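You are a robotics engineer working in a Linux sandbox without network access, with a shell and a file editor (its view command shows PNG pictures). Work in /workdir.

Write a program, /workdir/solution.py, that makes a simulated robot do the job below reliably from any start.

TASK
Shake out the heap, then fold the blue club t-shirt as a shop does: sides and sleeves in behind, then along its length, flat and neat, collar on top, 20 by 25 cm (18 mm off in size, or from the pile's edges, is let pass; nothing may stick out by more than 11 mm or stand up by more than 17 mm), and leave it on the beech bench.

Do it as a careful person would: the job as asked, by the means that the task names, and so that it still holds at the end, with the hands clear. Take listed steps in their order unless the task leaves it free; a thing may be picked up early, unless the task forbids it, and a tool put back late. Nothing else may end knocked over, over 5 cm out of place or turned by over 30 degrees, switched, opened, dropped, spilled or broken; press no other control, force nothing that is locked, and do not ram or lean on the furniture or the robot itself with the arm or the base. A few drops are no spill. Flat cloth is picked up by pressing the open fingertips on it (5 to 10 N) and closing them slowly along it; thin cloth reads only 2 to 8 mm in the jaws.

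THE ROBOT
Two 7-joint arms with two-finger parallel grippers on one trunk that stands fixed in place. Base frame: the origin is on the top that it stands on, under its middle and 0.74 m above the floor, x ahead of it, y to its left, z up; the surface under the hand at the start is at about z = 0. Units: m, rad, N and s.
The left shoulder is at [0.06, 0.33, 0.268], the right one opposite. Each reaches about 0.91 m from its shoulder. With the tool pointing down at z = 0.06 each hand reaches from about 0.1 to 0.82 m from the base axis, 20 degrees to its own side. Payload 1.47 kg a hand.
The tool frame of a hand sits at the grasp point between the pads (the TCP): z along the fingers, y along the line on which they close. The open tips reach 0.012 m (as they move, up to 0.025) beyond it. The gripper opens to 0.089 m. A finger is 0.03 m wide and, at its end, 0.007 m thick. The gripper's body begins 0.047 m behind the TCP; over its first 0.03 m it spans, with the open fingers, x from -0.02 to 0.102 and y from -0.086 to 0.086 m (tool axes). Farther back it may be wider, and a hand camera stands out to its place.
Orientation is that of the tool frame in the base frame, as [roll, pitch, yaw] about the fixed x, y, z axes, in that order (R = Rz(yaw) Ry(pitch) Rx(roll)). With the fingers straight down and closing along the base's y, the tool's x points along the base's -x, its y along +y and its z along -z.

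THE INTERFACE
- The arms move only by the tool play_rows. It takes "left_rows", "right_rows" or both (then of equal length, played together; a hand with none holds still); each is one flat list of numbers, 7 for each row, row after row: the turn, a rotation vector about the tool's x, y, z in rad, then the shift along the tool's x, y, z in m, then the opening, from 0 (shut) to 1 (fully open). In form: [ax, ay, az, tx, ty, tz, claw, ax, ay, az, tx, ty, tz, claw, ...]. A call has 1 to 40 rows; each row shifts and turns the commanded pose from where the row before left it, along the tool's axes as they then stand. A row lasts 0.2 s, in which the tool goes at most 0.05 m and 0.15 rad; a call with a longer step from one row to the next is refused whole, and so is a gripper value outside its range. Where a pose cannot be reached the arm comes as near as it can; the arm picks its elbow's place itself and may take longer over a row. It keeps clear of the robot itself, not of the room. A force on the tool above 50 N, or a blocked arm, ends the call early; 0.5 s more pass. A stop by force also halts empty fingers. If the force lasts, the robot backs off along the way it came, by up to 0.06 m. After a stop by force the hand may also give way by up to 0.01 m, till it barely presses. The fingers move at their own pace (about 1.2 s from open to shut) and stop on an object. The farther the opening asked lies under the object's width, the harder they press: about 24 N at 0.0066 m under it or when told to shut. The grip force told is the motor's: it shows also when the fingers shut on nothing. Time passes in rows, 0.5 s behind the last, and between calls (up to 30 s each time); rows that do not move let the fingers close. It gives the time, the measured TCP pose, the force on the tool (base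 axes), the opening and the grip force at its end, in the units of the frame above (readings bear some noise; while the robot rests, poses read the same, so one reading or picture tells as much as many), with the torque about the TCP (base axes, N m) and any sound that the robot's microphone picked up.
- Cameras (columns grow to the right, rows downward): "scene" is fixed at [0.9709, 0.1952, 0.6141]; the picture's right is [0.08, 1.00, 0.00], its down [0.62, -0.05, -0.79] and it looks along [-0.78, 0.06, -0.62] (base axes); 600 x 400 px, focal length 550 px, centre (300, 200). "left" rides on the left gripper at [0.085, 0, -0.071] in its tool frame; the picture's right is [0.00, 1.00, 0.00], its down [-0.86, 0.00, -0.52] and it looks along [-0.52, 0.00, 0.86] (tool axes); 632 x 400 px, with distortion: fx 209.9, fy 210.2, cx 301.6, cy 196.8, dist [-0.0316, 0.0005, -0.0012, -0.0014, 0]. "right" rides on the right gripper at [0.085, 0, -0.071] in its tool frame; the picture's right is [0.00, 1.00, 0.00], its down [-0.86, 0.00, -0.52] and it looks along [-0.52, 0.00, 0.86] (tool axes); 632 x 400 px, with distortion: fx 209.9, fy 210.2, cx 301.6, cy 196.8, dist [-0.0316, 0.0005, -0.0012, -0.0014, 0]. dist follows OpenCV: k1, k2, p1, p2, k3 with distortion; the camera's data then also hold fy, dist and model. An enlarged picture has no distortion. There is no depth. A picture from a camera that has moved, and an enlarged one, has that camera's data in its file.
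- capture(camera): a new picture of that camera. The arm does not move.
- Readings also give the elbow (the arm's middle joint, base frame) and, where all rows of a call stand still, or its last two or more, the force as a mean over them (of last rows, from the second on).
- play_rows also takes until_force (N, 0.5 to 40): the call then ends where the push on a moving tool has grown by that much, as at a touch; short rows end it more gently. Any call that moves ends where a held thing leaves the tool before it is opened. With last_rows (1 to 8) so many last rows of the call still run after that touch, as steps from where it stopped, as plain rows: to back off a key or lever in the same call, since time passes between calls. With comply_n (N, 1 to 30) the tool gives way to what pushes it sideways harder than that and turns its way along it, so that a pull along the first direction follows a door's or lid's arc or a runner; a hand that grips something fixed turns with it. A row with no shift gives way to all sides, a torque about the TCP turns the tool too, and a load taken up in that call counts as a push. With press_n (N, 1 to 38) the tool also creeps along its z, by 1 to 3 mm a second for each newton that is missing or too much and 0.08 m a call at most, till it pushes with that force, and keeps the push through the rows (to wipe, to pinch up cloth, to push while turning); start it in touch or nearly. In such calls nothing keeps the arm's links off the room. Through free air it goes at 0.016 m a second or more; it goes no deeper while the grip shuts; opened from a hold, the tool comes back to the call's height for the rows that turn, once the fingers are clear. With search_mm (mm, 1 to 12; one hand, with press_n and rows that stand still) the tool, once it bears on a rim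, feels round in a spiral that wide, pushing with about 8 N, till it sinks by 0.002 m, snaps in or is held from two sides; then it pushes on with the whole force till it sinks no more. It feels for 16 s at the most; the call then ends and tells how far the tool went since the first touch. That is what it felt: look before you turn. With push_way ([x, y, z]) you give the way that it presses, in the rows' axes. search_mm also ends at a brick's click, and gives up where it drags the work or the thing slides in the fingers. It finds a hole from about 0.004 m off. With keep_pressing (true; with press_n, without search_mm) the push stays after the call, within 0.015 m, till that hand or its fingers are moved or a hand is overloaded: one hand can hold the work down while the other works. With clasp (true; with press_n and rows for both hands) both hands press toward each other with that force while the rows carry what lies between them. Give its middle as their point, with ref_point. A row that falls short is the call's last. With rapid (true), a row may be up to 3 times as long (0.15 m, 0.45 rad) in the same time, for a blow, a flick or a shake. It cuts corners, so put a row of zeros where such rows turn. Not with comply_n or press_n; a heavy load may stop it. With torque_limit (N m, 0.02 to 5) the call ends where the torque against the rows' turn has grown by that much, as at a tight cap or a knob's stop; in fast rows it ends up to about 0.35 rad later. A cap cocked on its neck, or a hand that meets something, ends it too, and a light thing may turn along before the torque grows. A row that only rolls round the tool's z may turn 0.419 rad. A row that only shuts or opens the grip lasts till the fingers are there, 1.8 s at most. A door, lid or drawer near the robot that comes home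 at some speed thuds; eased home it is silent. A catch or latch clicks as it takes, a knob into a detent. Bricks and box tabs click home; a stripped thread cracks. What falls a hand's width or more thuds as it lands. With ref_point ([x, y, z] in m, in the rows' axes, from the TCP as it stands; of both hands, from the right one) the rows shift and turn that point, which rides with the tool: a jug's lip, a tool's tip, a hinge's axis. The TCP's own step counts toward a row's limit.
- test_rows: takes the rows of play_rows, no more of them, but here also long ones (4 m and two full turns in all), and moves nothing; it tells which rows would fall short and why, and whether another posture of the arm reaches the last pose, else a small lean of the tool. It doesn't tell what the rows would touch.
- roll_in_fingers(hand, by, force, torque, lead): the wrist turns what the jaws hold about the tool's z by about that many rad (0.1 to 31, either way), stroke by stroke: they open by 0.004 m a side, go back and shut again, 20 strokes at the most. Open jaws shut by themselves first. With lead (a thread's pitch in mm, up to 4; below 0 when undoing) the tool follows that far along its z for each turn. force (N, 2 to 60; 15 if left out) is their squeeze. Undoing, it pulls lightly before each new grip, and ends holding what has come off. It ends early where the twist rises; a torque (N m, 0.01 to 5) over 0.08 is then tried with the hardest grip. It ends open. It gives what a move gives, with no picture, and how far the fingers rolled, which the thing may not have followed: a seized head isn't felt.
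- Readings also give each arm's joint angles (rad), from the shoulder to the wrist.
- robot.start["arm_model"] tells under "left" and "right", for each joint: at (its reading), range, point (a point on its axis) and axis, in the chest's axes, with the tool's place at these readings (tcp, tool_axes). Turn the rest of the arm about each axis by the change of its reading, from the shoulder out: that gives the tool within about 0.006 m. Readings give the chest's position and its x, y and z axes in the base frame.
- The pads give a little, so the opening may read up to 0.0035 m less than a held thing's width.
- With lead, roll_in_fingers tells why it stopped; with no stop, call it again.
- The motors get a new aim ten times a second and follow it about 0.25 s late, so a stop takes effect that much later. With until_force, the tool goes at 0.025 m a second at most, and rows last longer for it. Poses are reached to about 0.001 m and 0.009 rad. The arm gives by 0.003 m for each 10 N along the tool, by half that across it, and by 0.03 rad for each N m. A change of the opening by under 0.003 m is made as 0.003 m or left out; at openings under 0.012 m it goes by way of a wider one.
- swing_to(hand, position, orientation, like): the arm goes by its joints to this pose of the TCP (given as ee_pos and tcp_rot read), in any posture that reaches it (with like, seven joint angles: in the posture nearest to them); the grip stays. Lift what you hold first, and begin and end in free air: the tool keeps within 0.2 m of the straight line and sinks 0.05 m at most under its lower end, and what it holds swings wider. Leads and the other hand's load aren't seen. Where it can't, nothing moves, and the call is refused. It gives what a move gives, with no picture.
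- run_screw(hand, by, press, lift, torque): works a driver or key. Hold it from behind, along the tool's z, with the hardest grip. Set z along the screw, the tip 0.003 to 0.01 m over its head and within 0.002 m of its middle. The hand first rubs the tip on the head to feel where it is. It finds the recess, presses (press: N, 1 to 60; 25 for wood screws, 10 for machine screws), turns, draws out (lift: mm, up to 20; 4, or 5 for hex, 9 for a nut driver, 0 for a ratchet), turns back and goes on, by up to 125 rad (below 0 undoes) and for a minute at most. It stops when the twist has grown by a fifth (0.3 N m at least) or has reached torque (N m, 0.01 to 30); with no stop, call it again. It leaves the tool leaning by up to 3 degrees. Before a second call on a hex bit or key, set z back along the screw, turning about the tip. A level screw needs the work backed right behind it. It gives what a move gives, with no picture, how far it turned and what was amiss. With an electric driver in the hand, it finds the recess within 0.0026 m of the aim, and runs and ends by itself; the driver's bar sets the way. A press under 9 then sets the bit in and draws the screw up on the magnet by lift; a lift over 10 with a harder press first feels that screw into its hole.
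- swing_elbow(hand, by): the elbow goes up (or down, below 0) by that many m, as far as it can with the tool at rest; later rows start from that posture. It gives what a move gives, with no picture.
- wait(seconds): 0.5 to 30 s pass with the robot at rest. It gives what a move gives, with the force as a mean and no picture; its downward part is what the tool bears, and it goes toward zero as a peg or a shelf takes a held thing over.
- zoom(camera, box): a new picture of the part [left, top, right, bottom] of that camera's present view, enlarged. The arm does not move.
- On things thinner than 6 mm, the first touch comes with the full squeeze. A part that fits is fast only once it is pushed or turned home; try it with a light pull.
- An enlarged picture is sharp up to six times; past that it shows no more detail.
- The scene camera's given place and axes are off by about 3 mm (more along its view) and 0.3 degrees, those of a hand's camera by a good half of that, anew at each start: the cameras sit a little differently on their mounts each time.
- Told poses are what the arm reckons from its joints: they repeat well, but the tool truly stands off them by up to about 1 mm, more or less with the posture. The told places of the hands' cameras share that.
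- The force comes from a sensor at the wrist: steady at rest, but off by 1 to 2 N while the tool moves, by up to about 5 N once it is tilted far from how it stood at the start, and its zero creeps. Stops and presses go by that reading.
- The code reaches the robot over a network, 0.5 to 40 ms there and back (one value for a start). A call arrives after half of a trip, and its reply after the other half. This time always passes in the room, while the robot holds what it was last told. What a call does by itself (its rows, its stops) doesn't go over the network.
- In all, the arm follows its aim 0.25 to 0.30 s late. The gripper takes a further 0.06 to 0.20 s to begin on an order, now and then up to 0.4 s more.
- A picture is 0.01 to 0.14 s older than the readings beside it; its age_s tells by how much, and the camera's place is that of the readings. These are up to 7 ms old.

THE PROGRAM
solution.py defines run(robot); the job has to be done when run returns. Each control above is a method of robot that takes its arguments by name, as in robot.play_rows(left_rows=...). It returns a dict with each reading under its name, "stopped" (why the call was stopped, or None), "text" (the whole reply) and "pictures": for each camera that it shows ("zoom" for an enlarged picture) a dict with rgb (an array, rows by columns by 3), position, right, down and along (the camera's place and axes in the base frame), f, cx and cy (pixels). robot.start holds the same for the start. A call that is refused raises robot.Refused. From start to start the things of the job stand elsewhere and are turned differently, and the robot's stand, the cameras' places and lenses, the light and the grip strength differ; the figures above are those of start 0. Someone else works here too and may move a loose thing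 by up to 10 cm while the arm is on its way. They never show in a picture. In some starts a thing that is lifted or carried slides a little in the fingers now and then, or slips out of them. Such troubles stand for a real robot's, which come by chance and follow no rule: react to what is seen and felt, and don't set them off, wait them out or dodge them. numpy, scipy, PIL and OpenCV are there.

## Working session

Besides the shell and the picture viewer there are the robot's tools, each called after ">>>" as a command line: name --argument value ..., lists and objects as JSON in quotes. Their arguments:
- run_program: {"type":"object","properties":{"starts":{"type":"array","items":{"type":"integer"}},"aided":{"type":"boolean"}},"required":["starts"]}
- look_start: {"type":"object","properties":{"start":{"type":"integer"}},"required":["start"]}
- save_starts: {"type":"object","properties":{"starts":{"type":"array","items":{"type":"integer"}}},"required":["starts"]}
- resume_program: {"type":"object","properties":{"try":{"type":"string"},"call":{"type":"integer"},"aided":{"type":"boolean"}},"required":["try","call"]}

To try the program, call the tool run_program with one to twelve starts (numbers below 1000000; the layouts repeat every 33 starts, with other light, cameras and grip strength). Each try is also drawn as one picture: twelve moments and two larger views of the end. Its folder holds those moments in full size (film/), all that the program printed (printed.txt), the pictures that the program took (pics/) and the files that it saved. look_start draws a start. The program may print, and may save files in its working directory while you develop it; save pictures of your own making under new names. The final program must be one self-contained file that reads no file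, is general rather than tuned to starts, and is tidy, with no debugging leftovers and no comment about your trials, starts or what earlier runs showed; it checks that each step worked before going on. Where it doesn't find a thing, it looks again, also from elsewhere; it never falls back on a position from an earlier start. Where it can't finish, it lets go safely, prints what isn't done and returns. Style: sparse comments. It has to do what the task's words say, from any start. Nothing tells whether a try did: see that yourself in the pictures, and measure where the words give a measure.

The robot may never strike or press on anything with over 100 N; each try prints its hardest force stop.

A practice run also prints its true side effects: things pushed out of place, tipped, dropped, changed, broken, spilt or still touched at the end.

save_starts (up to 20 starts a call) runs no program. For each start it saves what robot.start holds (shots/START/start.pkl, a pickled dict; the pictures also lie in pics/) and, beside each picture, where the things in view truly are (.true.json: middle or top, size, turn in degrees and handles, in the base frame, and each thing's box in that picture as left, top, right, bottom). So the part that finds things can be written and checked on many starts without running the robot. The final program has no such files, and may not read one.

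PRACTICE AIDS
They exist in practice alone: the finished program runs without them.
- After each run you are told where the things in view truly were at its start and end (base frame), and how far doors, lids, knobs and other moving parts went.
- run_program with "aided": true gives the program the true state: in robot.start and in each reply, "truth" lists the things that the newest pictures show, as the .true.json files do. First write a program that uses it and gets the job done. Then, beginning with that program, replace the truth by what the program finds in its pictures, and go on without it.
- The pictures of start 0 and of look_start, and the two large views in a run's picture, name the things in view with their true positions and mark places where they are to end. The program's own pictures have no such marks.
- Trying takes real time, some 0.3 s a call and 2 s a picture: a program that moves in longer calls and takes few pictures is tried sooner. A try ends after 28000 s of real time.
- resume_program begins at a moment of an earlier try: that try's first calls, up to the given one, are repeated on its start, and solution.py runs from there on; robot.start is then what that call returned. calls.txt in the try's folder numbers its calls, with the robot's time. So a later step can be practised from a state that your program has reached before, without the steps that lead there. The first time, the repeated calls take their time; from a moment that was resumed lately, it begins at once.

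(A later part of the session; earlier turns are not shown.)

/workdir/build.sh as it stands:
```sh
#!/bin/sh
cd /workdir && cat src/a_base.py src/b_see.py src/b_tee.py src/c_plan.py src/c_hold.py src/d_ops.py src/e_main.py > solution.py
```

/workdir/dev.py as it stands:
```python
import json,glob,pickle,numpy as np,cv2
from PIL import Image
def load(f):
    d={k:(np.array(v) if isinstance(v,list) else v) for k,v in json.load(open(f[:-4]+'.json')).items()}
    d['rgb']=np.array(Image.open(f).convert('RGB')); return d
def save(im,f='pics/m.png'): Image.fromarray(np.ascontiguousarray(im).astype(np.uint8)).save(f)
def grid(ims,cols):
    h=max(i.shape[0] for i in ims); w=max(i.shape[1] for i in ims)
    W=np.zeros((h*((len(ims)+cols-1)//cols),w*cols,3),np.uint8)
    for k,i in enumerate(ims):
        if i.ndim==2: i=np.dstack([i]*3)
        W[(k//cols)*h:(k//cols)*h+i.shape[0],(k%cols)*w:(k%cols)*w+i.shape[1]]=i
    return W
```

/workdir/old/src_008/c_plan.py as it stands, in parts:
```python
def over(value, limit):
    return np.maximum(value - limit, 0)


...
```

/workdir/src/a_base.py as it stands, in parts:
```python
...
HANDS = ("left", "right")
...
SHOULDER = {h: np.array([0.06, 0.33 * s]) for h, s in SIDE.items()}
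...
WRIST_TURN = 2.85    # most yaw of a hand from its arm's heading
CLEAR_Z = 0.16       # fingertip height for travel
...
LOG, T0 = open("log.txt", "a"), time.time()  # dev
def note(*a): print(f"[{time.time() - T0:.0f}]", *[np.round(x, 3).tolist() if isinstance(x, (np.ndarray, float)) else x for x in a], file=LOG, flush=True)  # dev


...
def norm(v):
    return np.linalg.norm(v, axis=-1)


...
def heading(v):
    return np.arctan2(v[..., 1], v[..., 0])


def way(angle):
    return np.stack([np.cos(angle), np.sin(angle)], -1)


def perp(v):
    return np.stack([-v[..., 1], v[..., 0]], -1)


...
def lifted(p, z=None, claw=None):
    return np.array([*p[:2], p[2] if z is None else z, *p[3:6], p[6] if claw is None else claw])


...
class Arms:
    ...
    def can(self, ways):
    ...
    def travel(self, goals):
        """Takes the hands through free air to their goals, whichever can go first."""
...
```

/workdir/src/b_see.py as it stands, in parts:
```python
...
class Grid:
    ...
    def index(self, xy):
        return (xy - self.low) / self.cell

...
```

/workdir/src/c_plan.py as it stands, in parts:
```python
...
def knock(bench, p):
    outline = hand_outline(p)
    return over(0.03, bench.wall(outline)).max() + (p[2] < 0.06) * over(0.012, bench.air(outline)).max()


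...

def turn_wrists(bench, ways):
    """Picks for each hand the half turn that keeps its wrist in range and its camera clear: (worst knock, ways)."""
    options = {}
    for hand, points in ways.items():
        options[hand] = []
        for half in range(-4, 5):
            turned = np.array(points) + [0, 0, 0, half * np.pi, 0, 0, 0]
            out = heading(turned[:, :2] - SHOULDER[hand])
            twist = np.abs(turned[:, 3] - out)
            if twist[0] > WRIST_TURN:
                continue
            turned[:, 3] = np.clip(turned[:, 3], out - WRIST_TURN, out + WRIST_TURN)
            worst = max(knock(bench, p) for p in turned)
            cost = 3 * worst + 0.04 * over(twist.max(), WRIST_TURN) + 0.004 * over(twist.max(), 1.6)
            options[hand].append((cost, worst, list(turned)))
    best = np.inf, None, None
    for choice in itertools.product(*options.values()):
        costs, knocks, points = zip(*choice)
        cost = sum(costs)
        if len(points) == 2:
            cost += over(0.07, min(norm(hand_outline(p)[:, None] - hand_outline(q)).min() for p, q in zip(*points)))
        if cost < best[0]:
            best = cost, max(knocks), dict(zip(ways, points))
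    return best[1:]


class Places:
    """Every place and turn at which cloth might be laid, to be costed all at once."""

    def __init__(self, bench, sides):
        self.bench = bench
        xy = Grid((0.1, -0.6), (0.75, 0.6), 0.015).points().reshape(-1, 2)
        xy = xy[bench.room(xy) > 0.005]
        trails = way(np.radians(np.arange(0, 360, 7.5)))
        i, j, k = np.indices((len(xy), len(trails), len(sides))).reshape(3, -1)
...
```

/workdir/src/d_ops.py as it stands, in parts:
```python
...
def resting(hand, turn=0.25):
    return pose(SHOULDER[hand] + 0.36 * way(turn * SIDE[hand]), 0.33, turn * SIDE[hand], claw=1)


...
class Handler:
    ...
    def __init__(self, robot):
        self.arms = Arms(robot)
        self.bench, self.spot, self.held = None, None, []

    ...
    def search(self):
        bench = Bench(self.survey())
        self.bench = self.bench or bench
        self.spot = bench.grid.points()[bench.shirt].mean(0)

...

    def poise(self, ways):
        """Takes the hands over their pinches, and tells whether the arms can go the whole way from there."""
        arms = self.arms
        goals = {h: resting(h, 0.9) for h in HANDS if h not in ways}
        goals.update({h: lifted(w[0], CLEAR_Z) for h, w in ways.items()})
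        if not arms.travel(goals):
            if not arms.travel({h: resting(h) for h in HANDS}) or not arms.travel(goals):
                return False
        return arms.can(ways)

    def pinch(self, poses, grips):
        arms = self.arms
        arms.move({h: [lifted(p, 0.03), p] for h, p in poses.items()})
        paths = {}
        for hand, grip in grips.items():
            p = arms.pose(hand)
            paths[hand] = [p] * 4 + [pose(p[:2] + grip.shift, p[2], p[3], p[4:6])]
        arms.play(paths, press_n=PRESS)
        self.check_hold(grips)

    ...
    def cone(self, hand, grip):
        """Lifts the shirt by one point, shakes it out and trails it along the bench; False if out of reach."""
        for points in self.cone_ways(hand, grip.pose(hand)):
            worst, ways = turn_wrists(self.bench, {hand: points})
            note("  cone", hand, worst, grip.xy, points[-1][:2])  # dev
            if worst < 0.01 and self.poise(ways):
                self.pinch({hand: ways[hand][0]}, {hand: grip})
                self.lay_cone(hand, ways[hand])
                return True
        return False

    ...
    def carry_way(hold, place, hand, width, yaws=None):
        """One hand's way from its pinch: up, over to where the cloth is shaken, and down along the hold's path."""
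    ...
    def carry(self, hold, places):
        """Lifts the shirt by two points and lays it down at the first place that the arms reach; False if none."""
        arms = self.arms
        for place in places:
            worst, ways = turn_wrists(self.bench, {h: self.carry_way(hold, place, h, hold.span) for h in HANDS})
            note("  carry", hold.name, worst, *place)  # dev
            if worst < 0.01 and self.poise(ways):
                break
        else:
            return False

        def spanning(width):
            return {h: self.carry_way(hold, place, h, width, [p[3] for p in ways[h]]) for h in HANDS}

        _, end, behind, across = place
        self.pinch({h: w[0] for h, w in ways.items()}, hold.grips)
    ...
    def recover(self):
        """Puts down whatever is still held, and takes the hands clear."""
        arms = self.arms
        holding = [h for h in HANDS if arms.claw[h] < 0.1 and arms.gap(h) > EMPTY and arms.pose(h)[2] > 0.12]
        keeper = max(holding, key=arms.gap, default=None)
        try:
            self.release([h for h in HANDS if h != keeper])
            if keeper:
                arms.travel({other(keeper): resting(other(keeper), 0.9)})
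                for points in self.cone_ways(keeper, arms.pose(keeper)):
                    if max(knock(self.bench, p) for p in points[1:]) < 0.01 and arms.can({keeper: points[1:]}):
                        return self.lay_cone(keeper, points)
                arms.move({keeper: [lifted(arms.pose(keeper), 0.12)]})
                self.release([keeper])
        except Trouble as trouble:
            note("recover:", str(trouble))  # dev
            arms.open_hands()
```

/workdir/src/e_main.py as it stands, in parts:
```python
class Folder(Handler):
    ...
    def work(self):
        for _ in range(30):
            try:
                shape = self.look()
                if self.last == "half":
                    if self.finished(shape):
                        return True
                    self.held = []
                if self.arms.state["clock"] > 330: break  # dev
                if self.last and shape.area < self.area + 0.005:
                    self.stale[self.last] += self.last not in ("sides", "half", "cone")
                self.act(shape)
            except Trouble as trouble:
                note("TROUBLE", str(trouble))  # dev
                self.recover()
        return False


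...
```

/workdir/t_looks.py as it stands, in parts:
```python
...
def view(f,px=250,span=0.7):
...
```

```bash
cd /workdir && cut -c1-240 runs/011_start2/log.txt | head -90
```

```text
[4]    swing 4.0 l [0.3, 0.15, 0.48, 0.003, 0.281, -0.003, 0.998] [0.6, -0.6, 0.1, 1.8, -0.1, 1.7, 0.7] 
[8]    swing 8.4 r [0.3, -0.15, 0.48, 0.001, 0.278, -0.003, 0.998] [0.6, -0.6, 0.1, 1.8, -0.1, 1.7, 0.7] 
[12]    swing 9.6 l [0.42, 0.27, 0.48, -0.003, 0.447, -0.008, 0.998] [0.2, -0.6, -0.0, 2.0, -0.1, 1.4, 0.2] 
[13]    swing 10.8 r [0.421, -0.27, 0.48, 0.0, 0.45, 0.002, 0.998] [0.2, -0.6, -0.0, 2.0, -0.1, 1.4, 0.2] 
[17] TUB 0.45122647 [0.228, -0.504] 64.0
[19]    swing 13.5 l [0.409, 0.419, 0.33, 0.248, 0.002, -0.001, 0.998] [-0.2, -0.4, -0.0, 2.1, -0.0, 1.5, 0.0] 
[21]    swing 15.3 r [0.24, 0.005, 0.51, 1.232, -0.013, 0.236, 0.998] [1.0, -0.3, -0.0, 1.5, 0.1, 1.7, -0.2] 
[23] LOOK 1 15.3 right area 0.031 []
[25]   tub check 0.28929758 0.2685368 [-0.012, 0.008]
[25]   option cone 0.156 0 [0.285, 0.01] None
[25]   option cone 0.156 0 [0.285, 0.01] None
[25]   option cone 0.151 0 [0.21, 0.126] None
[25]   option cone 0.151 0 [0.21, 0.126] None
[25]   option cone 0.143 0 [0.277, 0.071] None
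[25]   option cone 0.143 0 [0.277, 0.071] None
[25]   cone left 0.0 [0.285, 0.01] [0.235, 0.165]
[29]    swing 18.9 r [0.283, -0.612, 0.33, -0.902, -0.001, -0.001, 0.998] [-0.9, -0.4, -0.0, 2.1, -0.0, 1.5, 0.0] 
[33]    swing 21.1 l [0.285, 0.009, 0.16, -0.581, 0.001, -0.002, 0.998] [0.9, -0.2, 0.0, 2.4, 0.0, 1.0, 0.4] 
[34]    play 22.7 1 {} l [0.285, 0.009, 0.16] 0.044 [0.1, -0.2, 0.0] [0.9, -0.2, 0.0, 2.4, 0.0, 1.0, 0.4] 0.05 
[35] reached pinch 22.7
[36] PROBE half (0.42, 0.0) 0 0.0 0.0 0.05
[36]   carry half 0.0 0.0 [0.28, -0.06] [0.707, -0.707] [0.707, 0.707]
[39]    swing 25.5 l [0.42, 0.086, 0.16, 1.576, -0.002, -0.001, 0.5] [0.6, -0.1, 0.0, 2.2, 0.0, 1.0, 2.2] 
[43]    swing 28.7 r [0.42, -0.086, 0.16, -1.569, 0.004, -0.003, 0.998] [0.5, -0.1, 0.1, 2.2, 0.0, 1.0, 2.2] 
[45]    play 30.0 1 {} r [0.42, -0.086, 0.16] 0.044 [-0.2, 0.1, 0.3] [0.5, -0.1, 0.1, 2.2, 0.0, 1.0, 2.2] 0.09 
[45]   reached pinch 30.0
[49]    swing 33.2 l [0.409, 0.42, 0.33, 0.253, 0.004, 0.0, 0.5] [-0.2, -0.4, -0.0, 2.1, -0.0, 1.5, 0.0] 
[53]    swing 36.4 r [0.408, -0.419, 0.331, -0.251, 0.003, 0.003, 0.5] [-0.2, -0.4, -0.0, 2.1, 0.0, 1.5, 0.0] 
[55]    play 37.9 1 {} l [0.409, 0.419, 0.33] 0.089 [0.2, -0.1, -0.2] [-0.2, -0.4, -0.0, 2.1, -0.0, 1.5, 0.0] -0.0 r [0.408, -0.419, 0.33] 0.089 [-0.3, 0.3, 0.0] [-0.2, -0.4, -0.0, 2.1, 0.0, 1.5, 0.0] -0.0 
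[55] PROBE half (0.42, 0.0) 45 0.0 0.0 0.0
[55]   carry half 0.0 0.0 [0.28, -0.06] [0.707, -0.707] [0.707, 0.707]
[57]    swing 39.8 l [0.359, 0.06, 0.16, -0.785, 0.001, -0.002, 1.0] [0.7, -0.2, 0.0, 2.4, 0.0, 1.0, -0.1] 
[57]    swing refused right [0.481, -0.061, 0.16, 2.356, 0.0, 0.0, 0.5] it found no way there; nothing moved
[57]    swing refused right [0.481, -0.061, 0.16, 2.356, 0.0, 0.0, 0.5] it found no way there; nothing moved
[59]    swing 41.8 l [0.408, 0.42, 0.33, 0.251, 0.003, 0.0, 1.0] [-0.2, -0.4, -0.0, 2.1, -0.0, 1.5, 0.0] 
[62]    swing 43.6 l [0.359, 0.061, 0.16, -0.789, -0.0, 0.003, 1.0] [0.7, -0.2, 0.0, 2.4, 0.0, 1.0, -0.1] 
[62]    swing refused right [0.481, -0.061, 0.16, 2.356, 0.0, 0.0, 0.5] it found no way there; nothing moved
[62]    swing refused right [0.481, -0.061, 0.16, 2.356, 0.0, 0.0, 0.5] it found no way there; nothing moved
[62]   carry half 0.0 0.0 [0.235, -0.03] [0.707, -0.707] [0.707, 0.707]
[62]    swing refused right [0.481, -0.061, 0.16, 2.356, 0.0, 0.0, 0.5] it found no way there; nothing moved
[62]    swing refused right [0.481, -0.061, 0.16, 2.356, 0.0, 0.0, 0.5] it found no way there; nothing moved
[65]    swing 45.4 l [0.409, 0.42, 0.33, 0.255, -0.001, -0.004, 1.0] [-0.2, -0.4, -0.0, 2.1, 0.0, 1.5, 0.0] 
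[66]    swing 47.3 l [0.358, 0.06, 0.16, -0.783, -0.003, 0.003, 1.0] [0.7, -0.2, 0.0, 2.4, 0.0, 1.0, -0.1] 
[67]    swing refused right [0.481, -0.061, 0.16, 2.356, 0.0, 0.0, 0.5] it found no way there; nothing moved
[67]    swing refused right [0.481, -0.061, 0.16, 2.356, 0.0, 0.0, 0.5] it found no way there; nothing moved
[67]   carry half 0.0 0.0 [0.19, -0.015] [0.793, -0.609] [0.609, 0.793]
[67]    swing refused right [0.481, -0.061, 0.16, 2.356, 0.0, 0.0, 0.5] it found no way there; nothing moved
[67]    swing refused right [0.481, -0.061, 0.16, 2.356, 0.0, 0.0, 0.5] it found no way there; nothing moved
[70]    swing 49.3 l [0.408, 0.419, 0.33, 0.255, 0.001, -0.003, 1.0] [-0.2, -0.4, -0.0, 2.1, -0.0, 1.5, 0.0] 
[72]    swing 51.1 l [0.359, 0.06, 0.159, -0.786, 0.0, 0.007, 1.0] [0.7, -0.2, 0.0, 2.4, 0.0, 1.0, -0.0] 
[72]    swing refused right [0.481, -0.061, 0.16, 2.356, 0.0, 0.0, 0.5] it found no way there; nothing moved
[72]    swing refused right [0.481, -0.061, 0.16, 2.356, 0.0, 0.0, 0.5] it found no way there; nothing moved
[72]   carry half 0.0 0.0 [0.34, -0.12] [0.707, -0.707] [0.707, 0.707]
[72]    swing refused right [0.481, -0.061, 0.16, 2.356, 0.0, 0.0, 0.5] it found no way there; nothing moved
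[72]    swing refused right [0.481, -0.061, 0.16, 2.356, 0.0, 0.0, 0.5] it found no way there; nothing moved
[74]    swing 53.7 l [0.409, 0.418, 0.33, 0.246, -0.003, -0.003, 1.0] [-0.2, -0.4, -0.0, 2.1, 0.0, 1.5, 0.0] 
[77]    swing 56.3 l [0.36, 0.061, 0.161, -0.782, -0.001, 0.002, 1.0] [0.7, -0.2, 0.0, 2.4, 0.0, 1.0, -0.1] 
[77]    swing refused right [0.481, -0.061, 0.16, 2.356, 0.0, 0.0, 0.5] it found no way there; nothing moved
[77]    swing refused right [0.481, -0.061, 0.16, 2.356, 0.0, 0.0, 0.5] it found no way there; nothing moved
[77]   carry half 0.0 0.0 [0.34, -0.165] [0.793, -0.609] [0.609, 0.793]
[77]    swing refused right [0.481, -0.061, 0.16, 2.356, 0.0, 0.0, 0.5] it found no way there; nothing moved
[77]    swing refused right [0.481, -0.061, 0.16, 2.356, 0.0, 0.0, 0.5] it found no way there; nothing moved
[80]    swing 58.9 l [0.409, 0.419, 0.329, 0.248, -0.003, -0.002, 1.0] [-0.2, -0.4, -0.0, 2.1, 0.0, 1.5, 0.0] 
[83]    swing 61.5 l [0.359, 0.061, 0.16, -0.782, 0.0, -0.003, 1.0] [0.7, -0.2, 0.0, 2.4, 0.0, 1.0, -0.1] 
[83]    swing refused right [0.481, -0.061, 0.16, 2.356, 0.0, 0.0, 0.5] it found no way there; nothing moved
[83]    swing refused right [0.481, -0.061, 0.16, 2.356, 0.0, 0.0, 0.5] it found no way there; nothing moved
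[83]   carry half 0.0 0.0 [0.31, -0.09] [0.707, -0.707] [0.707, 0.707]
[83]    swing refused right [0.481, -0.061, 0.16, 2.356, 0.0, 0.0, 0.5] it found no way there; nothing moved
[83]    swing refused right [0.481, -0.061, 0.16, 2.356, 0.0, 0.0, 0.5] it found no way there; nothing moved
[85]    swing 63.4 l [0.409, 0.419, 0.33, 0.253, -0.002, -0.0, 1.0] [-0.2, -0.4, -0.0, 2.1, -0.0, 1.5, 0.0] 
[87]    swing 65.2 l [0.359, 0.061, 0.16, -0.789, -0.0, 0.005, 1.0] [0.7, -0.2, 0.0, 2.4, 0.0, 1.0, -0.1] 
[87]    swing refused right [0.481, -0.061, 0.16, 2.356, 0.0, 0.0, 0.5] it found no way there; nothing moved
[87]    swing refused right [0.481, -0.061, 0.16, 2.356, 0.0, 0.0, 0.5] it found no way there; nothing moved
[87]   not ok
[89]    swing 67.8 l [0.409, 0.419, 0.33, 0.25, -0.002, -0.002, 1.0] [-0.2, -0.4, -0.0, 2.1, -0.0, 1.5, 0.0] 
[89] PROBE half (0.42, 0.15) 135 0.01 0.181 0.011
[90]   carry half 0.0 0.0 [0.4, -0.195] [-0.707, 0.707] [0.707, 0.707]
[92]    swing 71.1 l [0.481, 0.21, 0.16, -2.358, -0.004, 0.001, 1.0] [0.2, -0.1, 0.0, 2.2, 0.0, 1.0, -2.1] 
[93]    swing refused right [0.359, 0.089, 0.16, 0.785, 0.0, 0.0, 0.5] it found no way there; nothing moved
[93]    swing refused right [0.359, 0.089, 0.16, 0.785, 0.0, 0.0, 0.5] it found no way there; nothing moved
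[96]    swing 74.2 l [0.409, 0.419, 0.33, 0.253, -0.001, 0.003, 1.0] [-0.2, -0.4, -0.0, 2.1, -0.0, 1.5, 0.0] 
[99]    swing 77.4 l [0.481, 0.21, 0.16, -2.361, 0.003, 0.0, 1.0] [0.3, -0.1, 0.0, 2.2, 0.0, 1.0, -2.1] 
[99]    swing refused right [0.359, 0.089, 0.16, 0.785, 0.0, 0.0, 0.5] it found no way there; nothing moved
[99]    swing refused right [0.359, 0.089, 0.16, 0.785, 0.0, 0.0, 0.5] it found no way there; nothing moved
[99]   carry half 0.0 0.0 [0.43, -0.225] [-0.707, 0.707] [0.707, 0.707]
[100]    swing refused right [0.359, 0.089, 0.16, 0.785, 0.0, 0.0, 0.5] it found no way there; nothing moved
[100]    swing refused right [0.359, 0.089, 0.16, 0.785, 0.0, 0.0, 0.5] it found no way there; nothing moved
[102]    swing 80.5 l [0.409, 0.419, 0.33, 0.251, 0.003, 0.004, 1.0] [-0.2, -0.4, -0.0, 2.1, -0.0, 1.5, 0.0] 
[105]    swing 84.3 l [0.481, 0.211, 0.16, -2.356, -0.003, 0.005, 1.0] [0.2, -0.1, 0.0, 2.2, -0.0, 1.0, -2.1] 
[106]    swing refused right [0.359, 0.089, 0.16, 0.785, 0.0, 0.0, 0.5] it found no way there; nothing moved
```

```bash
cd /workdir && python3 - <<'EOF'
import re
p='src/c_plan.py'; s=open(p).read()
old=s[s.index('def turn_wrists'):s.index('class Places')]
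new='''def hands_apart(p, q):
    """The gap between the two grippers with their cameras."""
    spine = np.array([(0, -0.05), (0, -0.025), (0, 0), (0, 0.025), (0, 0.05), (0.025, 0), (0.05, 0), (0.075, 0)])
    a, b = (v[:2] - 0.09 * v[4:6] + spine @ np.array([way(v[3]), perp(way(v[3]))]) for v in (p, q))
    return norm(a[:, None] - b).min() - 0.07


def turn_wrists(bench, ways):
    """The ways again, with each hand at a half turn that keeps its wrist in range and its camera clear; best first."""
    options = {}
    for hand, points in ways.items():
        options[hand] = []
        for half in range(-4, 5):
            turned = np.array(points) + [0, 0, 0, half * np.pi, 0, 0, 0]
            out = heading(turned[:, :2] - SHOULDER[hand])
            twist = np.abs(turned[:, 3] - out)
            turned[:, 3] = np.clip(turned[:, 3], out - WRIST_TURN, out + WRIST_TURN)
            worst = max(knock(bench, p) for p in turned)
            if twist[0] <= WRIST_TURN and worst < 0.01:
                cost = 3 * worst + 0.04 * over(twist.max(), WRIST_TURN) + 0.004 * over(twist.max(), 1.6)
                options[hand].append((cost, list(turned)))
    found = []
    for choice in itertools.product(*options.values()):
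        costs, points = zip(*choice)
        gap = min(map(hands_apart, *points)) if len(points) == 2 else 1
        if gap > 0.012:
            found.append((sum(costs) + 0.3 * over(0.05, gap), dict(zip(ways, points))))
    return [ways for _, ways in sorted(found, key=lambda f: f[0])]


'''
s=s.replace(old,new); open(p,'w').write(s)
p='src/d_ops.py'; s=open(p).read()
old=s[s.index('    def poise'):s.index('    def pinch(')]
new='''    def poise(self, ways):
        """Takes the hands over their pinches; gives the ways as the arms can go them from there, or None."""
        arms = self.arms
        for turned in turn_wrists(self.bench, ways)[:2]:
            goals = {h: resting(h, 0.9) for h in HANDS if h not in turned}
            goals.update({h: lifted(w[0], CLEAR_Z) for h, w in turned.items()})
            key = np.round(list(goals.values()), 2).tobytes()
            if key in self.barred:
                continue
            if not (arms.travel(goals) or arms.travel({h: resting(h) for h in HANDS}) and arms.travel(goals)):
                self.barred.add(key)
            elif arms.can(turned):
                return turned

'''
s=s.replace(old,new)
s=s.replace("self.bench, self.spot, self.held = None, None, []","self.bench, self.spot, self.held, self.barred = None, None, [], set()")
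s=s.replace('''            worst, ways = turn_wrists(self.bench, {hand: points})
            note("  cone", hand, worst, grip.xy, points[-1][:2])  # dev
            if worst < 0.01 and self.poise(ways):
''','''            note("  cone", hand, grip.xy, points[-1][:2])  # dev
            ways = self.poise({hand: points})
            if ways:
''')
s=s.replace('''            worst, ways = turn_wrists(self.bench, {h: self.carry_way(hold, place, h, hold.span) for h in HANDS})
            note("  carry", hold.name, worst, *place)  # dev
            if worst < 0.01 and self.poise(ways):
''','''            note("  carry", hold.name, *place)  # dev
            ways = self.poise({h: self.carry_way(hold, place, h, hold.span) for h in HANDS})
            if ways:
''')
open(p,'w').write(s)
p='src/e_main.py'; s=open(p).read()
s=s.replace('if self.arms.state["clock"] > 330: break  # dev','if time.time() - T0 > 4200: break  # dev')
s=s.replace('''            except Trouble as trouble:
                note("TROUBLE", str(trouble))  # dev''','''            except (Trouble, self.arms.robot.Refused) as trouble:
                note("TROUBLE", str(trouble))  # dev''')
open(p,'w').write(s)
EOF
./build.sh && timeout 550 python3 t_mock.py 0:0 1:3 2:0 3:2 6:5 12:2 2>&1 | tail -12
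```

```text
0 0 True 5 144.89999999999998 17
1 3 True 5 147.49999999999997 18
2 0 True 5 144.7 16
3 2 True 5 144.29999999999998 17
6 5 True 5 145.1 16
12 2 True 5 145.1 17
```

>>> run_program --starts '[0,9,12,13,14,1,4,5,7,2,3,6]' --aided true

```text
start 0: the program ran to its end; ended at 463 s after 275 calls; force stops 0; side effects: none; picture: runs/012_start0/film.png
truly, at the start (base frame, m): beech bench top [0.248, 0.235, 0.0], turned -90.0 degrees; blue club t-shirt middle [0.516, 0.24, 0.032], its own corners (two of the hem, then the upper outer ends) [[0.579, 0.253, 0.002], [0.505, 0.238, 0.001], [0.408, 0.292, 0.001], [0.54, 0.32, 0.001]], the middle of its top edge [0.433, 0.324, 0.003], 18% lying open; landing pad middle [0.293, 0.663, 0.024], its own corners [[0.285, 0.669, 0.001], [0.367, 0.575, 0.01], [0.304, 0.612, 0.09], [0.189, 0.777, 0.001]], 19% lying open; shirt tub middle [0.375, -0.159, 0.043], turned -25.0 degrees
truly, at the end (base frame, m): beech bench top [0.248, 0.235, 0.0], turned -90.0 degrees; blue club t-shirt middle [0.412, 0.229, 0.006], its own corners (two of the hem, then the upper outer ends) [[0.665, 0.4, 0.006], [0.433, 0.485, 0.004], [0.139, 0.228, 0.009], [0.457, 0.073, 0.001]], the middle of its top edge [0.33, 0.028, 0.002], 82% lying open; shirt tub middle [0.375, -0.159, 0.043], turned -25.0 degrees
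The shirt is not folded neatly.

start 9: the program ran to its end; ended at 343 s after 203 calls; force stops 0; side effects: none; picture: runs/012_start9/film.png
truly, at the start (base frame, m): beech bench top [0.248, 0.235, 0.0], turned -90.0 degrees; blue club t-shirt middle [0.496, 0.238, 0.03], its own corners (two of the hem, then the upper outer ends) [[0.453, 0.171, 0.002], [0.52, 0.22, 0.005], [0.574, 0.201, 0.001], [0.395, 0.213, 0.001]], the middle of its top edge [0.549, 0.324, 0.009], 17% lying open; shirt tub middle [0.331, -0.162, 0.043], turned -26.0 degrees; landing pad middle [0.293, 0.663, 0.024], its own corners [[0.285, 0.669, 0.001], [0.367, 0.575, 0.01], [0.304, 0.612, 0.09], [0.189, 0.777, 0.001]], 19% lying open
truly, at the end (base frame, m): beech bench top [0.248, 0.235, 0.0], turned -90.0 degrees; blue club t-shirt middle [0.452, 0.156, 0.013], its own corners (two of the hem, then the upper outer ends) [[0.333, 0.092, 0.013], [0.34, 0.248, 0.017], [0.398, 0.181, 0.005], [0.366, 0.095, 0.023]], the middle of its top edge [0.34, 0.152, 0.002], 31% lying open; shirt tub middle [0.331, -0.162, 0.043], turned -26.0 degrees

start 12: the program ran to its end; ended at 416 s after 235 calls; force stops 0; side effects: none; picture: runs/012_start12/film.png
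truly, at the start (base frame, m): beech bench top [0.248, 0.235, 0.0], turned -90.0 degrees; blue club t-shirt middle [0.516, 0.251, 0.032], its own corners (two of the hem, then the upper outer ends) [[0.56, 0.298, 0.002], [0.508, 0.243, 0.001], [0.398, 0.232, 0.001], [0.489, 0.33, 0.001]], the middle of its top edge [0.399, 0.273, 0.003], 18% lying open; shirt tub middle [0.324, -0.165, 0.043], turned -1.0 degrees; landing pad middle [0.293, 0.663, 0.024], its own corners [[0.285, 0.669, 0.001], [0.367, 0.575, 0.01], [0.304, 0.612, 0.09], [0.189, 0.777, 0.001]], 19% lying open
truly, at the end (base frame, m): beech bench top [0.248, 0.235, 0.0], turned -90.0 degrees; blue club t-shirt middle [0.502, 0.16, 0.011], its own corners (two of the hem, then the upper outer ends) [[0.258, 0.311, 0.007], [0.319, 0.097, 0.012], [0.619, -0.039, 0.002], [0.53, 0.23, 0.01]], the middle of its top edge [0.682, 0.141, 0.002], 61% lying open; shirt tub middle [0.324, -0.165, 0.043], turned -1.0 degrees
The shirt is not folded neatly.

start 13: the program ran to its end; ended at 439 s after 248 calls; force stops 0; side effects: none; picture: runs/012_start13/film.png
truly, at the start (base frame, m): beech bench top [0.248, 0.235, 0.0], turned -90.0 degrees; blue club t-shirt middle [0.498, 0.238, 0.03], its own corners (two of the hem, then the upper outer ends) [[0.466, 0.164, 0.002], [0.524, 0.224, 0.005], [0.58, 0.214, 0.001], [0.402, 0.196, 0.001]], the middle of its top edge [0.535, 0.332, 0.009], 18% lying open; shirt tub middle [0.297, -0.211, 0.043], turned 8.0 degrees; landing pad middle [0.293, 0.663, 0.024], its own corners [[0.285, 0.669, 0.001], [0.367, 0.575, 0.01], [0.304, 0.612, 0.09], [0.189, 0.777, 0.001]], 19% lying open
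truly, at the end (base frame, m): beech bench top [0.248, 0.235, 0.0], turned -90.0 degrees; blue club t-shirt middle [0.423, 0.104, 0.012], its own corners (two of the hem, then the upper outer ends) [[0.499, -0.024, 0.002], [0.639, 0.098, 0.019], [0.373, 0.289, 0.001], [0.257, 0.036, 0.005]], the middle of its top edge [0.287, 0.166, 0.002], 55% lying open; shirt tub middle [0.297, -0.211, 0.043], turned 8.0 degrees
The shirt is not folded neatly.

start 14: the program ran to its end; ended at 474 s after 266 calls; force stops 0; side effects: none; picture: runs/012_start14/film.png
truly, at the start (base frame, m): beech bench top [0.248, 0.235, 0.0], turned -90.0 degrees; blue club t-shirt middle [0.495, 0.251, 0.03], its own corners (two of the hem, then the upper outer ends) [[0.482, 0.33, 0.002], [0.464, 0.249, 0.005], [0.412, 0.227, 0.001], [0.553, 0.338, 0.001]], the middle of its top edge [0.513, 0.152, 0.009], 17% lying open; shirt tub middle [0.352, -0.127, 0.043], turned 27.0 degrees; landing pad middle [0.293, 0.663, 0.024], its own corners [[0.284, 0.669, 0.001], [0.367, 0.575, 0.01], [0.304, 0.612, 0.09], [0.189, 0.777, 0.001]], 19% lying open
truly, at the end (base frame, m): beech bench top [0.248, 0.235, 0.0], turned -90.0 degrees; blue club t-shirt middle [0.509, 0.286, 0.008], its own corners (two of the hem, then the upper outer ends) [[0.544, 0.561, 0.017], [0.366, 0.393, 0.008], [0.541, 0.107, 0.008], [0.383, 0.318, 0.001]], the middle of its top edge [0.492, 0.097, 0.002], 49% lying open; shirt tub middle [0.352, -0.127, 0.043], turned 27.0 degrees
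The shirt is not folded neatly.

start 1: the program ran to its end; ended at 453 s after 262 calls; force stops 2, the hardest at 50 N; side effects: none; picture: runs/012_start1/film.png
truly, at the start (base frame, m): beech bench top [0.352, -0.135, 0.0], turned 90.0 degrees; blue club t-shirt middle [0.108, -0.142, 0.03], its own corners (two of the hem, then the upper outer ends) [[0.186, -0.126, 0.002], [0.105, -0.111, 0.005], [0.08, -0.06, 0.001], [0.197, -0.197, 0.001]], the middle of its top edge [0.009, -0.164, 0.009], 17% lying open; landing pad middle [0.307, -0.563, 0.024], its own corners [[0.316, -0.569, 0.001], [0.233, -0.475, 0.01], [0.296, -0.512, 0.09], [0.411, -0.677, 0.001]], 19% lying open; shirt tub middle [0.368, 0.315, 0.043], turned -163.0 degrees
truly, at the end (base frame, m): beech bench top [0.352, -0.135, 0.0], turned 90.0 degrees; blue club t-shirt middle [0.513, -0.156, 0.006], its own corners (two of the hem, then the upper outer ends) [[0.546, -0.397, 0.007], [0.406, -0.408, 0.002], [0.366, -0.08, 0.008], [0.461, -0.014, 0.015]], the middle of its top edge [0.54, 0.064, 0.005], 61% lying open; shirt tub middle [0.368, 0.315, 0.043], turned -163.0 degrees
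The shirt is not folded neatly.

start 4: the program ran to its end; ended at 391 s after 219 calls; force stops 0; side effects: none; picture: runs/012_start4/film.png
truly, at the start (base frame, m): beech bench top [0.352, -0.135, 0.0], turned 90.0 degrees; blue club t-shirt middle [0.109, -0.144, 0.03], its own corners (two of the hem, then the upper outer ends) [[0.188, -0.154, 0.002], [0.115, -0.114, 0.005], [0.109, -0.058, 0.001], [0.175, -0.225, 0.001]], the middle of its top edge [0.008, -0.132, 0.009], 17% lying open; landing pad middle [0.308, -0.563, 0.024], its own corners [[0.316, -0.569, 0.001], [0.233, -0.475, 0.01], [0.296, -0.512, 0.09], [0.411, -0.677, 0.001]], 19% lying open; shirt tub middle [0.368, 0.285, 0.043], turned 155.0 degrees
truly, at the end (base frame, m): beech bench top [0.352, -0.135, 0.0], turned 90.0 degrees; blue club t-shirt middle [0.51, -0.092, 0.012], its own corners (two of the hem, then the upper outer ends) [[0.392, 0.016, 0.002], [0.485, 0.095, 0.014], [0.509, 0.025, 0.025], [0.424, -0.221, 0.033]], the middle of its top edge [0.454, -0.216, 0.024], 44% lying open; shirt tub middle [0.368, 0.285, 0.043], turned 155.0 degrees
The shirt is not folded neatly.

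start 5: the program ran to its end; ended at 435 s after 242 calls; force stops 0; side effects: none; picture: runs/012_start5/film.png
truly, at the start (base frame, m): beech bench top [0.352, -0.135, 0.0], turned 90.0 degrees; blue club t-shirt middle [0.121, -0.145, 0.032], its own corners (two of the hem, then the upper outer ends) [[0.177, -0.113, 0.002], [0.111, -0.15, 0.001], [0.002, -0.127, 0.001], [0.12, -0.061, 0.001]], the middle of its top edge [0.016, -0.089, 0.003], 18% lying open; landing pad middle [0.307, -0.563, 0.024], its own corners [[0.316, -0.569, 0.001], [0.233, -0.475, 0.01], [0.296, -0.512, 0.09], [0.411, -0.677, 0.001]], 19% lying open
truly, at the end (base frame, m): beech bench top [0.352, -0.135, 0.0], turned 90.0 degrees; blue club t-shirt middle [0.394, -0.084, 0.009], its own corners (two of the hem, then the upper outer ends) [[0.441, 0.163, 0.005], [0.175, 0.061, 0.009], [0.281, -0.226, 0.001], [0.563, -0.105, 0.001]], the middle of its top edge [0.482, -0.255, 0.002], 72% lying open; shirt tub middle [0.324, 0.354, 0.043], turned -175.0 degrees
The shirt is not folded neatly.

start 7: the program ran to its end; ended at 381 s after 217 calls; force stops 0; side effects: none; picture: runs/012_start7/film.png
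truly, at the start (base frame, m): beech bench top [0.352, -0.135, 0.0], turned 90.0 degrees; blue club t-shirt middle [0.098, -0.151, 0.03], its own corners (two of the hem, then the upper outer ends) [[0.035, -0.199, 0.002], [0.114, -0.176, 0.005], [0.159, -0.212, 0.001], [-0.006, -0.14, 0.001]], the middle of its top edge [0.177, -0.088, 0.009], 18% lying open; landing pad middle [0.308, -0.563, 0.024], its own corners [[0.316, -0.569, 0.001], [0.233, -0.475, 0.01], [0.296, -0.512, 0.09], [0.411, -0.677, 0.001]], 19% lying open; shirt tub middle [0.454, 0.258, 0.043], turned -174.0 degrees
truly, at the end (base frame, m): beech bench top [0.352, -0.135, 0.0], turned 90.0 degrees; blue club t-shirt middle [0.323, -0.149, 0.018], its own corners (two of the hem, then the upper outer ends) [[0.245, -0.171, 0.004], [0.335, 0.018, 0.002], [0.254, 0.073, 0.003], [0.426, -0.371, 0.008]], the middle of its top edge [0.364, -0.128, 0.03], 35% lying open; landing pad middle [0.308, -0.563, 0.024], its own corners [[0.316, -0.569, 0.001], [0.233, -0.475, 0.01], [0.296, -0.512, 0.09], [0.411, -0.677, 0.001]], 19% lying open
The shirt is not folded neatly.

start 2: the program ran to its end; ended at 562 s after 403 calls; force stops 0; side effects: club tee on the floor; picture: runs/012_start2/film.png
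truly, at the start (base frame, m): beech bench top [0.009, -0.153, 0.0], turned -45.0 degrees; blue club t-shirt middle [0.197, 0.035, 0.032], its own corners (two of the hem, then the upper outer ends) [[0.245, 0.079, 0.002], [0.189, 0.028, 0.001], [0.078, 0.024, 0.001], [0.176, 0.116, 0.001]], the middle of its top edge [0.082, 0.065, 0.003], 18% lying open
truly, at the end (base frame, m): beech bench top [0.009, -0.153, 0.0], turned -45.0 degrees; blue club t-shirt middle [0.373, 0.101, -0.717], its own corners (two of the hem, then the upper outer ends) [[0.472, -0.044, -0.733], [0.522, -0.005, -0.738], [0.502, 0.074, -0.704], [0.199, 0.221, -0.725]], the middle of its top edge [0.322, 0.229, -0.736], 29% lying open
The shirt is not folded neatly.

start 3: the program ran to its end; ended at 458 s after 265 calls; force stops 2, the hardest at 50 N; side effects: none; picture: runs/012_start3/film.png
truly, at the start (base frame, m): beech bench top [0.009, -0.153, 0.0], turned -45.0 degrees; blue club t-shirt middle [0.18, 0.05, 0.032], its own corners (two of the hem, then the upper outer ends) [[0.153, 0.108, 0.002], [0.184, 0.039, 0.001], [0.153, -0.068, 0.001], [0.096, 0.054, 0.001]], the middle of its top edge [0.116, -0.051, 0.003], 18% lying open
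truly, at the end (base frame, m): beech bench top [0.009, -0.153, 0.0], turned -45.0 degrees; blue club t-shirt middle [0.277, 0.014, 0.017], its own corners (two of the hem, then the upper outer ends) [[0.358, -0.041, 0.001], [0.415, -0.175, 0.002], [0.364, -0.054, 0.04], [0.158, 0.013, 0.004]], the middle of its top edge [0.12, 0.063, 0.024], 33% lying open; shirt tub middle [0.314, -0.495, 0.043], turned 40.0 degrees
The shirt is not folded neatly.

start 6: the program ran to its end; ended at 407 s after 237 calls; force stops 0; side effects: none; picture: runs/012_start6/film.png
truly, at the start (base frame, m): blue club t-shirt middle [0.19, 0.015, 0.032], its own corners (two of the hem, then the upper outer ends) [[0.248, -0.013, 0.002], [0.18, 0.02, 0.001], [0.136, 0.122, 0.001], [0.258, 0.065, 0.001]], the middle of its top edge [0.175, 0.133, 0.003], 18% lying open
truly, at the end (base frame, m): beech bench top [0.009, -0.153, 0.0], turned -45.0 degrees; blue club t-shirt middle [0.28, -0.083, 0.016], its own corners (two of the hem, then the upper outer ends) [[0.228, 0.144, 0.03], [0.345, -0.003, 0.002], [0.26, -0.245, 0.001], [0.322, -0.144, 0.041]], the middle of its top edge [0.345, -0.218, 0.011], 38% lying open; shirt tub middle [0.285, -0.554, 0.043], turned 51.0 degrees
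The shirt is not folded neatly.
```

```bash
cd /workdir; for s in 0 9 12 13 14 1 4 5 7 2 3 6; do echo "== $s: $(grep -E 'DID|TROUBLE|LOOK|STRIP|PILE' runs/012_start$s/log.txt | sed -E 's/^\[[0-9]+\] //; s/LOOK ([0-9]+) [0-9.]+ [a-z]+ area ([0-9.]+).*/L\1(\2)/; s/DID ([a-z]+).*/\1/; s/TROUBLE (.{0,40}).*/!\1!/' | tr '\n' ' ')"; done; cat t_looks.py
```

```text
== 0: L1(0.031) cone L2(0.05) cone L3(0.048) cone L4(0.057) cone L5(0.059) blind L6(0.107) blind L7(0.13) cone L8(0.07) blind L9(0.095) side L10(0.13) side L11(0.137) side L12(0.124) side L13(0.118) side L14(0.149) 
== 9: L1(0.031) cone L2(0.057) cone L3(0.06) cone L4(0.059) cone L5(0.062) cone L6(0.065) blind L7(0.099) side L8(0.116) side L9(0.14) sides L10(0.089) STRIP [0.191, 0.475] [0.008, 0.011, 0.002, 0.013] 0.976 265 half L11(0.054) PILE [0.242, 0.221] [0.029, 0.024, 0.009, 0.01] 1.011 222 
== 12: L1(0.032) cone L2(0.057) cone L3(0.054) blind L4(0.099) top L5(0.129) !stopped (left hand): the arm was blocked! L6(0.129) cone L7(0.067) blind L8(0.081) blind L9(0.108) top L10(0.107) blind L11(0.127) side L12(0.096) top L13(0.111) 
== 13: L1(0.03) cone L2(0.058) blind L3(0.1) hem L4(0.112) blind L5(0.125) !stopped (left hand): the arm was blocked! L6(0.125) !stopped (left hand): the arm was blocked! L7(0.125) hem L8(0.13) cone L9(0.053) cone L10(0.054) blind L11(0.093) side L12(0.071) blind L13(0.101) 
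== 14: L1(0.031) cone L2(0.064) cone L3(0.064) cone L4(0.068) blind L5(0.104) side L6(0.115) cone L7(0.059) cone L8(0.063) cone L9(0.069) blind L10(0.097) side L11(0.111) side L12(0.11) blind L13(0.087) 
== 1: L1(0.032) cone L2(0.064) blind L3(0.096) side L4(0.134) side L5(0.126) !stopped in row 5 (left hand): the force ! L6(0.126) cone L7(0.072) blind L8(0.094) !stopped (left hand): the arm was blocked! L9(0.093) !stopped in row 5 (left hand): the force ! L10(0.092) top L11(0.138) side L12(0.118) side L13(0.095) side L14(0.112) 
== 4: L1(0.032) cone L2(0.049) cone L3(0.068) blind L4(0.092) blind L5(0.11) top L6(0.143) side L7(0.132) side L8(0.128) sides L9(0.092) STRIP [0.193, 0.481] [0.008, 0.012, 0.004, 0.01] 0.986 257 !a hand fell short! L10(0.054) STRIP [0.246, 0.223] [0.014, 0.033, 0.039, 0.026] 0.979 269 blind L11(0.079) 
== 5: L1(0.031) cone L2(0.058) blind L3(0.098) side L4(0.118) side L5(0.113) side L6(0.116) side L7(0.114) side L8(0.124) top L9(0.138) top L10(0.137) blind L11(0.157) hem L12(0.132) 
== 7: L1(0.03) cone L2(0.043) cone L3(0.049) blind L4(0.072) top L5(0.111) blind L6(0.128) top L7(0.14) blind L8(0.104) side L9(0.087) blind L10(0.086) cone L11(0.063) 
== 2: L1(0.031) cone L2(0.033) cone L3(0.038) cone L4(0.06) blind !the shirt is not in view! !the shirt is not in view! !the shirt is not in view! !the shirt is not in view! !the shirt is not in view! !the shirt is not in view! !the shirt is not in view! !the shirt is not in view! !the shirt is not in view! !the shirt is not in view! !the shirt is not in view! !the shirt is not in view! !the shirt is not in view! !the shirt is not in view! !the shirt is not in view! !the shirt is not in view! !the shirt is not in view! !the shirt is not in view! !the shirt is not in view! !the shirt is not in view! !the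 shirt is not in view! !the shirt is not in view! !the shirt is not in view! !the shirt is not in view! !the shirt is not in view! !the shirt is not in view! 
== 3: L1(0.032) cone L2(0.058) cone L3(0.059) cone L4(0.064) cone L5(0.062) blind L6(0.065) cone L7(0.07) !stopped in row 5 (left hand): the force ! L8(0.069) cone L9(0.068) cone L10(0.071) blind L11(0.085) cone L12(0.063) cone L13(0.064) cone L14(0.061) cone L15(0.049) cone L16(0.061) 
== 6: L1(0.031) cone L2(0.041) cone L3(0.055) cone L4(0.053) blind L5(0.091) blind L6(0.109) blind L7(0.103) cone L8(0.058) cone L9(0.059) cone L10(0.056) cone L11(0.065) cone L12(0.07) cone L13(0.06) cone L14(0.067) 
from dev import *
import sys,time,os
exec(''.join(open(f'src/{f}.py').read() for f in ('a_base','b_see','b_tee')).replace('open("log.txt", "a")','sys.stdout'))
def shirt(T):
    T=T["things"] if isinstance(T,dict) else T
    return ([t for t in T if "t-shirt" in t["name"]] or [None])[0]
def view(f,px=250,span=0.7):
    c=f[:-4]+'_shape.npz'
    whole,tiles,T=pickle.load(open(f,'rb'))[:3]
    s=Shape(whole,tiles)
    mid=(s.outline.min(0)+s.outline.max(0))/2
    g=Grid(mid-span/2,mid+span/2,span/px)
    i=s.grid.index(g.points()).astype(np.float32)
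    k=span/px/s.grid.cell
    im=cv2.remap(cv2.GaussianBlur(s.rgb,(0,0),k/3),i[...,1],i[...,0],cv2.INTER_LINEAR,borderValue=(90,90,90))
    im=np.ascontiguousarray(np.clip((im/255)**0.7*255,0,255).astype(np.uint8)[::-1,::-1])
    P=lambda p: tuple(int(x) for x in (np.array(g.shape)-1-g.index(np.array(p[:2])))[::-1])
    t=shirt(T) if T else None
    if t:
        for p,c in zip(t['own_corners']+[t['neck']],[(255,0,0),(255,0,0),(0,255,0),(0,255,0),(255,255,0)]): cv2.circle(im,P(p),3,c,1)
    cv2.putText(im,f.split('/')[1].replace('start','')+' '+f[-6:-4]+(' %.2f'%t['lies_open'] if t else '')+' %.3f'%s.area,(2,11),0,.4,(255,255,255),1)
    return im
if __name__=='__main__':
    px=int(sys.argv[1]); rows=[]
    for d in sys.argv[2:]:
        rows.append([view(f,px) for f in sorted(glob.glob(d+'/look*.pkl'))])
    n=min(max(map(len,rows)),8)
    save(grid([r[i] if i<len(r) else r[0]*0 for r in rows for i in range(max(map(len,rows)))],max(map(len,rows))))
```

```bash
cd /workdir && cat > t_seq.py <<'EOF'
from t_looks import *
import re
def ops(d):
    out={}; cur=None
    for l in open(d+'/log.txt'):
        m=re.search(r'LOOK (\d+)',l)
        if m: cur=int(m.group(1)); out[cur]=''
        m=re.search(r'DID (\w+)',l)
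        if m: out[cur]+=m.group(1)
        if 'TROUBLE' in l and cur: out[cur]+='!'
        m=re.search(r'  tee ([-\d.]+) (\w+)',l)
        if m: out[cur]+='%.2f%s '%(float(m.group(1)),m.group(2)[0])
    return out
def cached(f,px):
    c=f[:-4]+'_%d.png'%px
    if os.path.exists(c): return cv2.imread(c)[...,::-1].copy()
    im=view(f,px); cv2.imwrite(c,im[...,::-1]); return im
if __name__=='__main__':
    px=int(sys.argv[1]); cols=int(sys.argv[2]); first=int(sys.argv[3]); ims=[]
    for d in sys.argv[4:]:
        o=ops(d); row=[]
        for f in sorted(glob.glob(d+'/look??.pkl'))[first:]:
            im=cached(f,px); cv2.putText(im,o.get(int(f[-6:-4]),''),(2,px-5),0,.45,(255,255,0),1); row.append(im)
        ims+=row+[row[0]*0]*(-len(row)%cols)
    save(grid(ims,cols))
EOF
time python3 t_seq.py 260 7 0 runs/012_start0 runs/012_start9 runs/012_start12
```

```text
real	0m13.614s
user	0m12.103s
sys	0m1.830s
```

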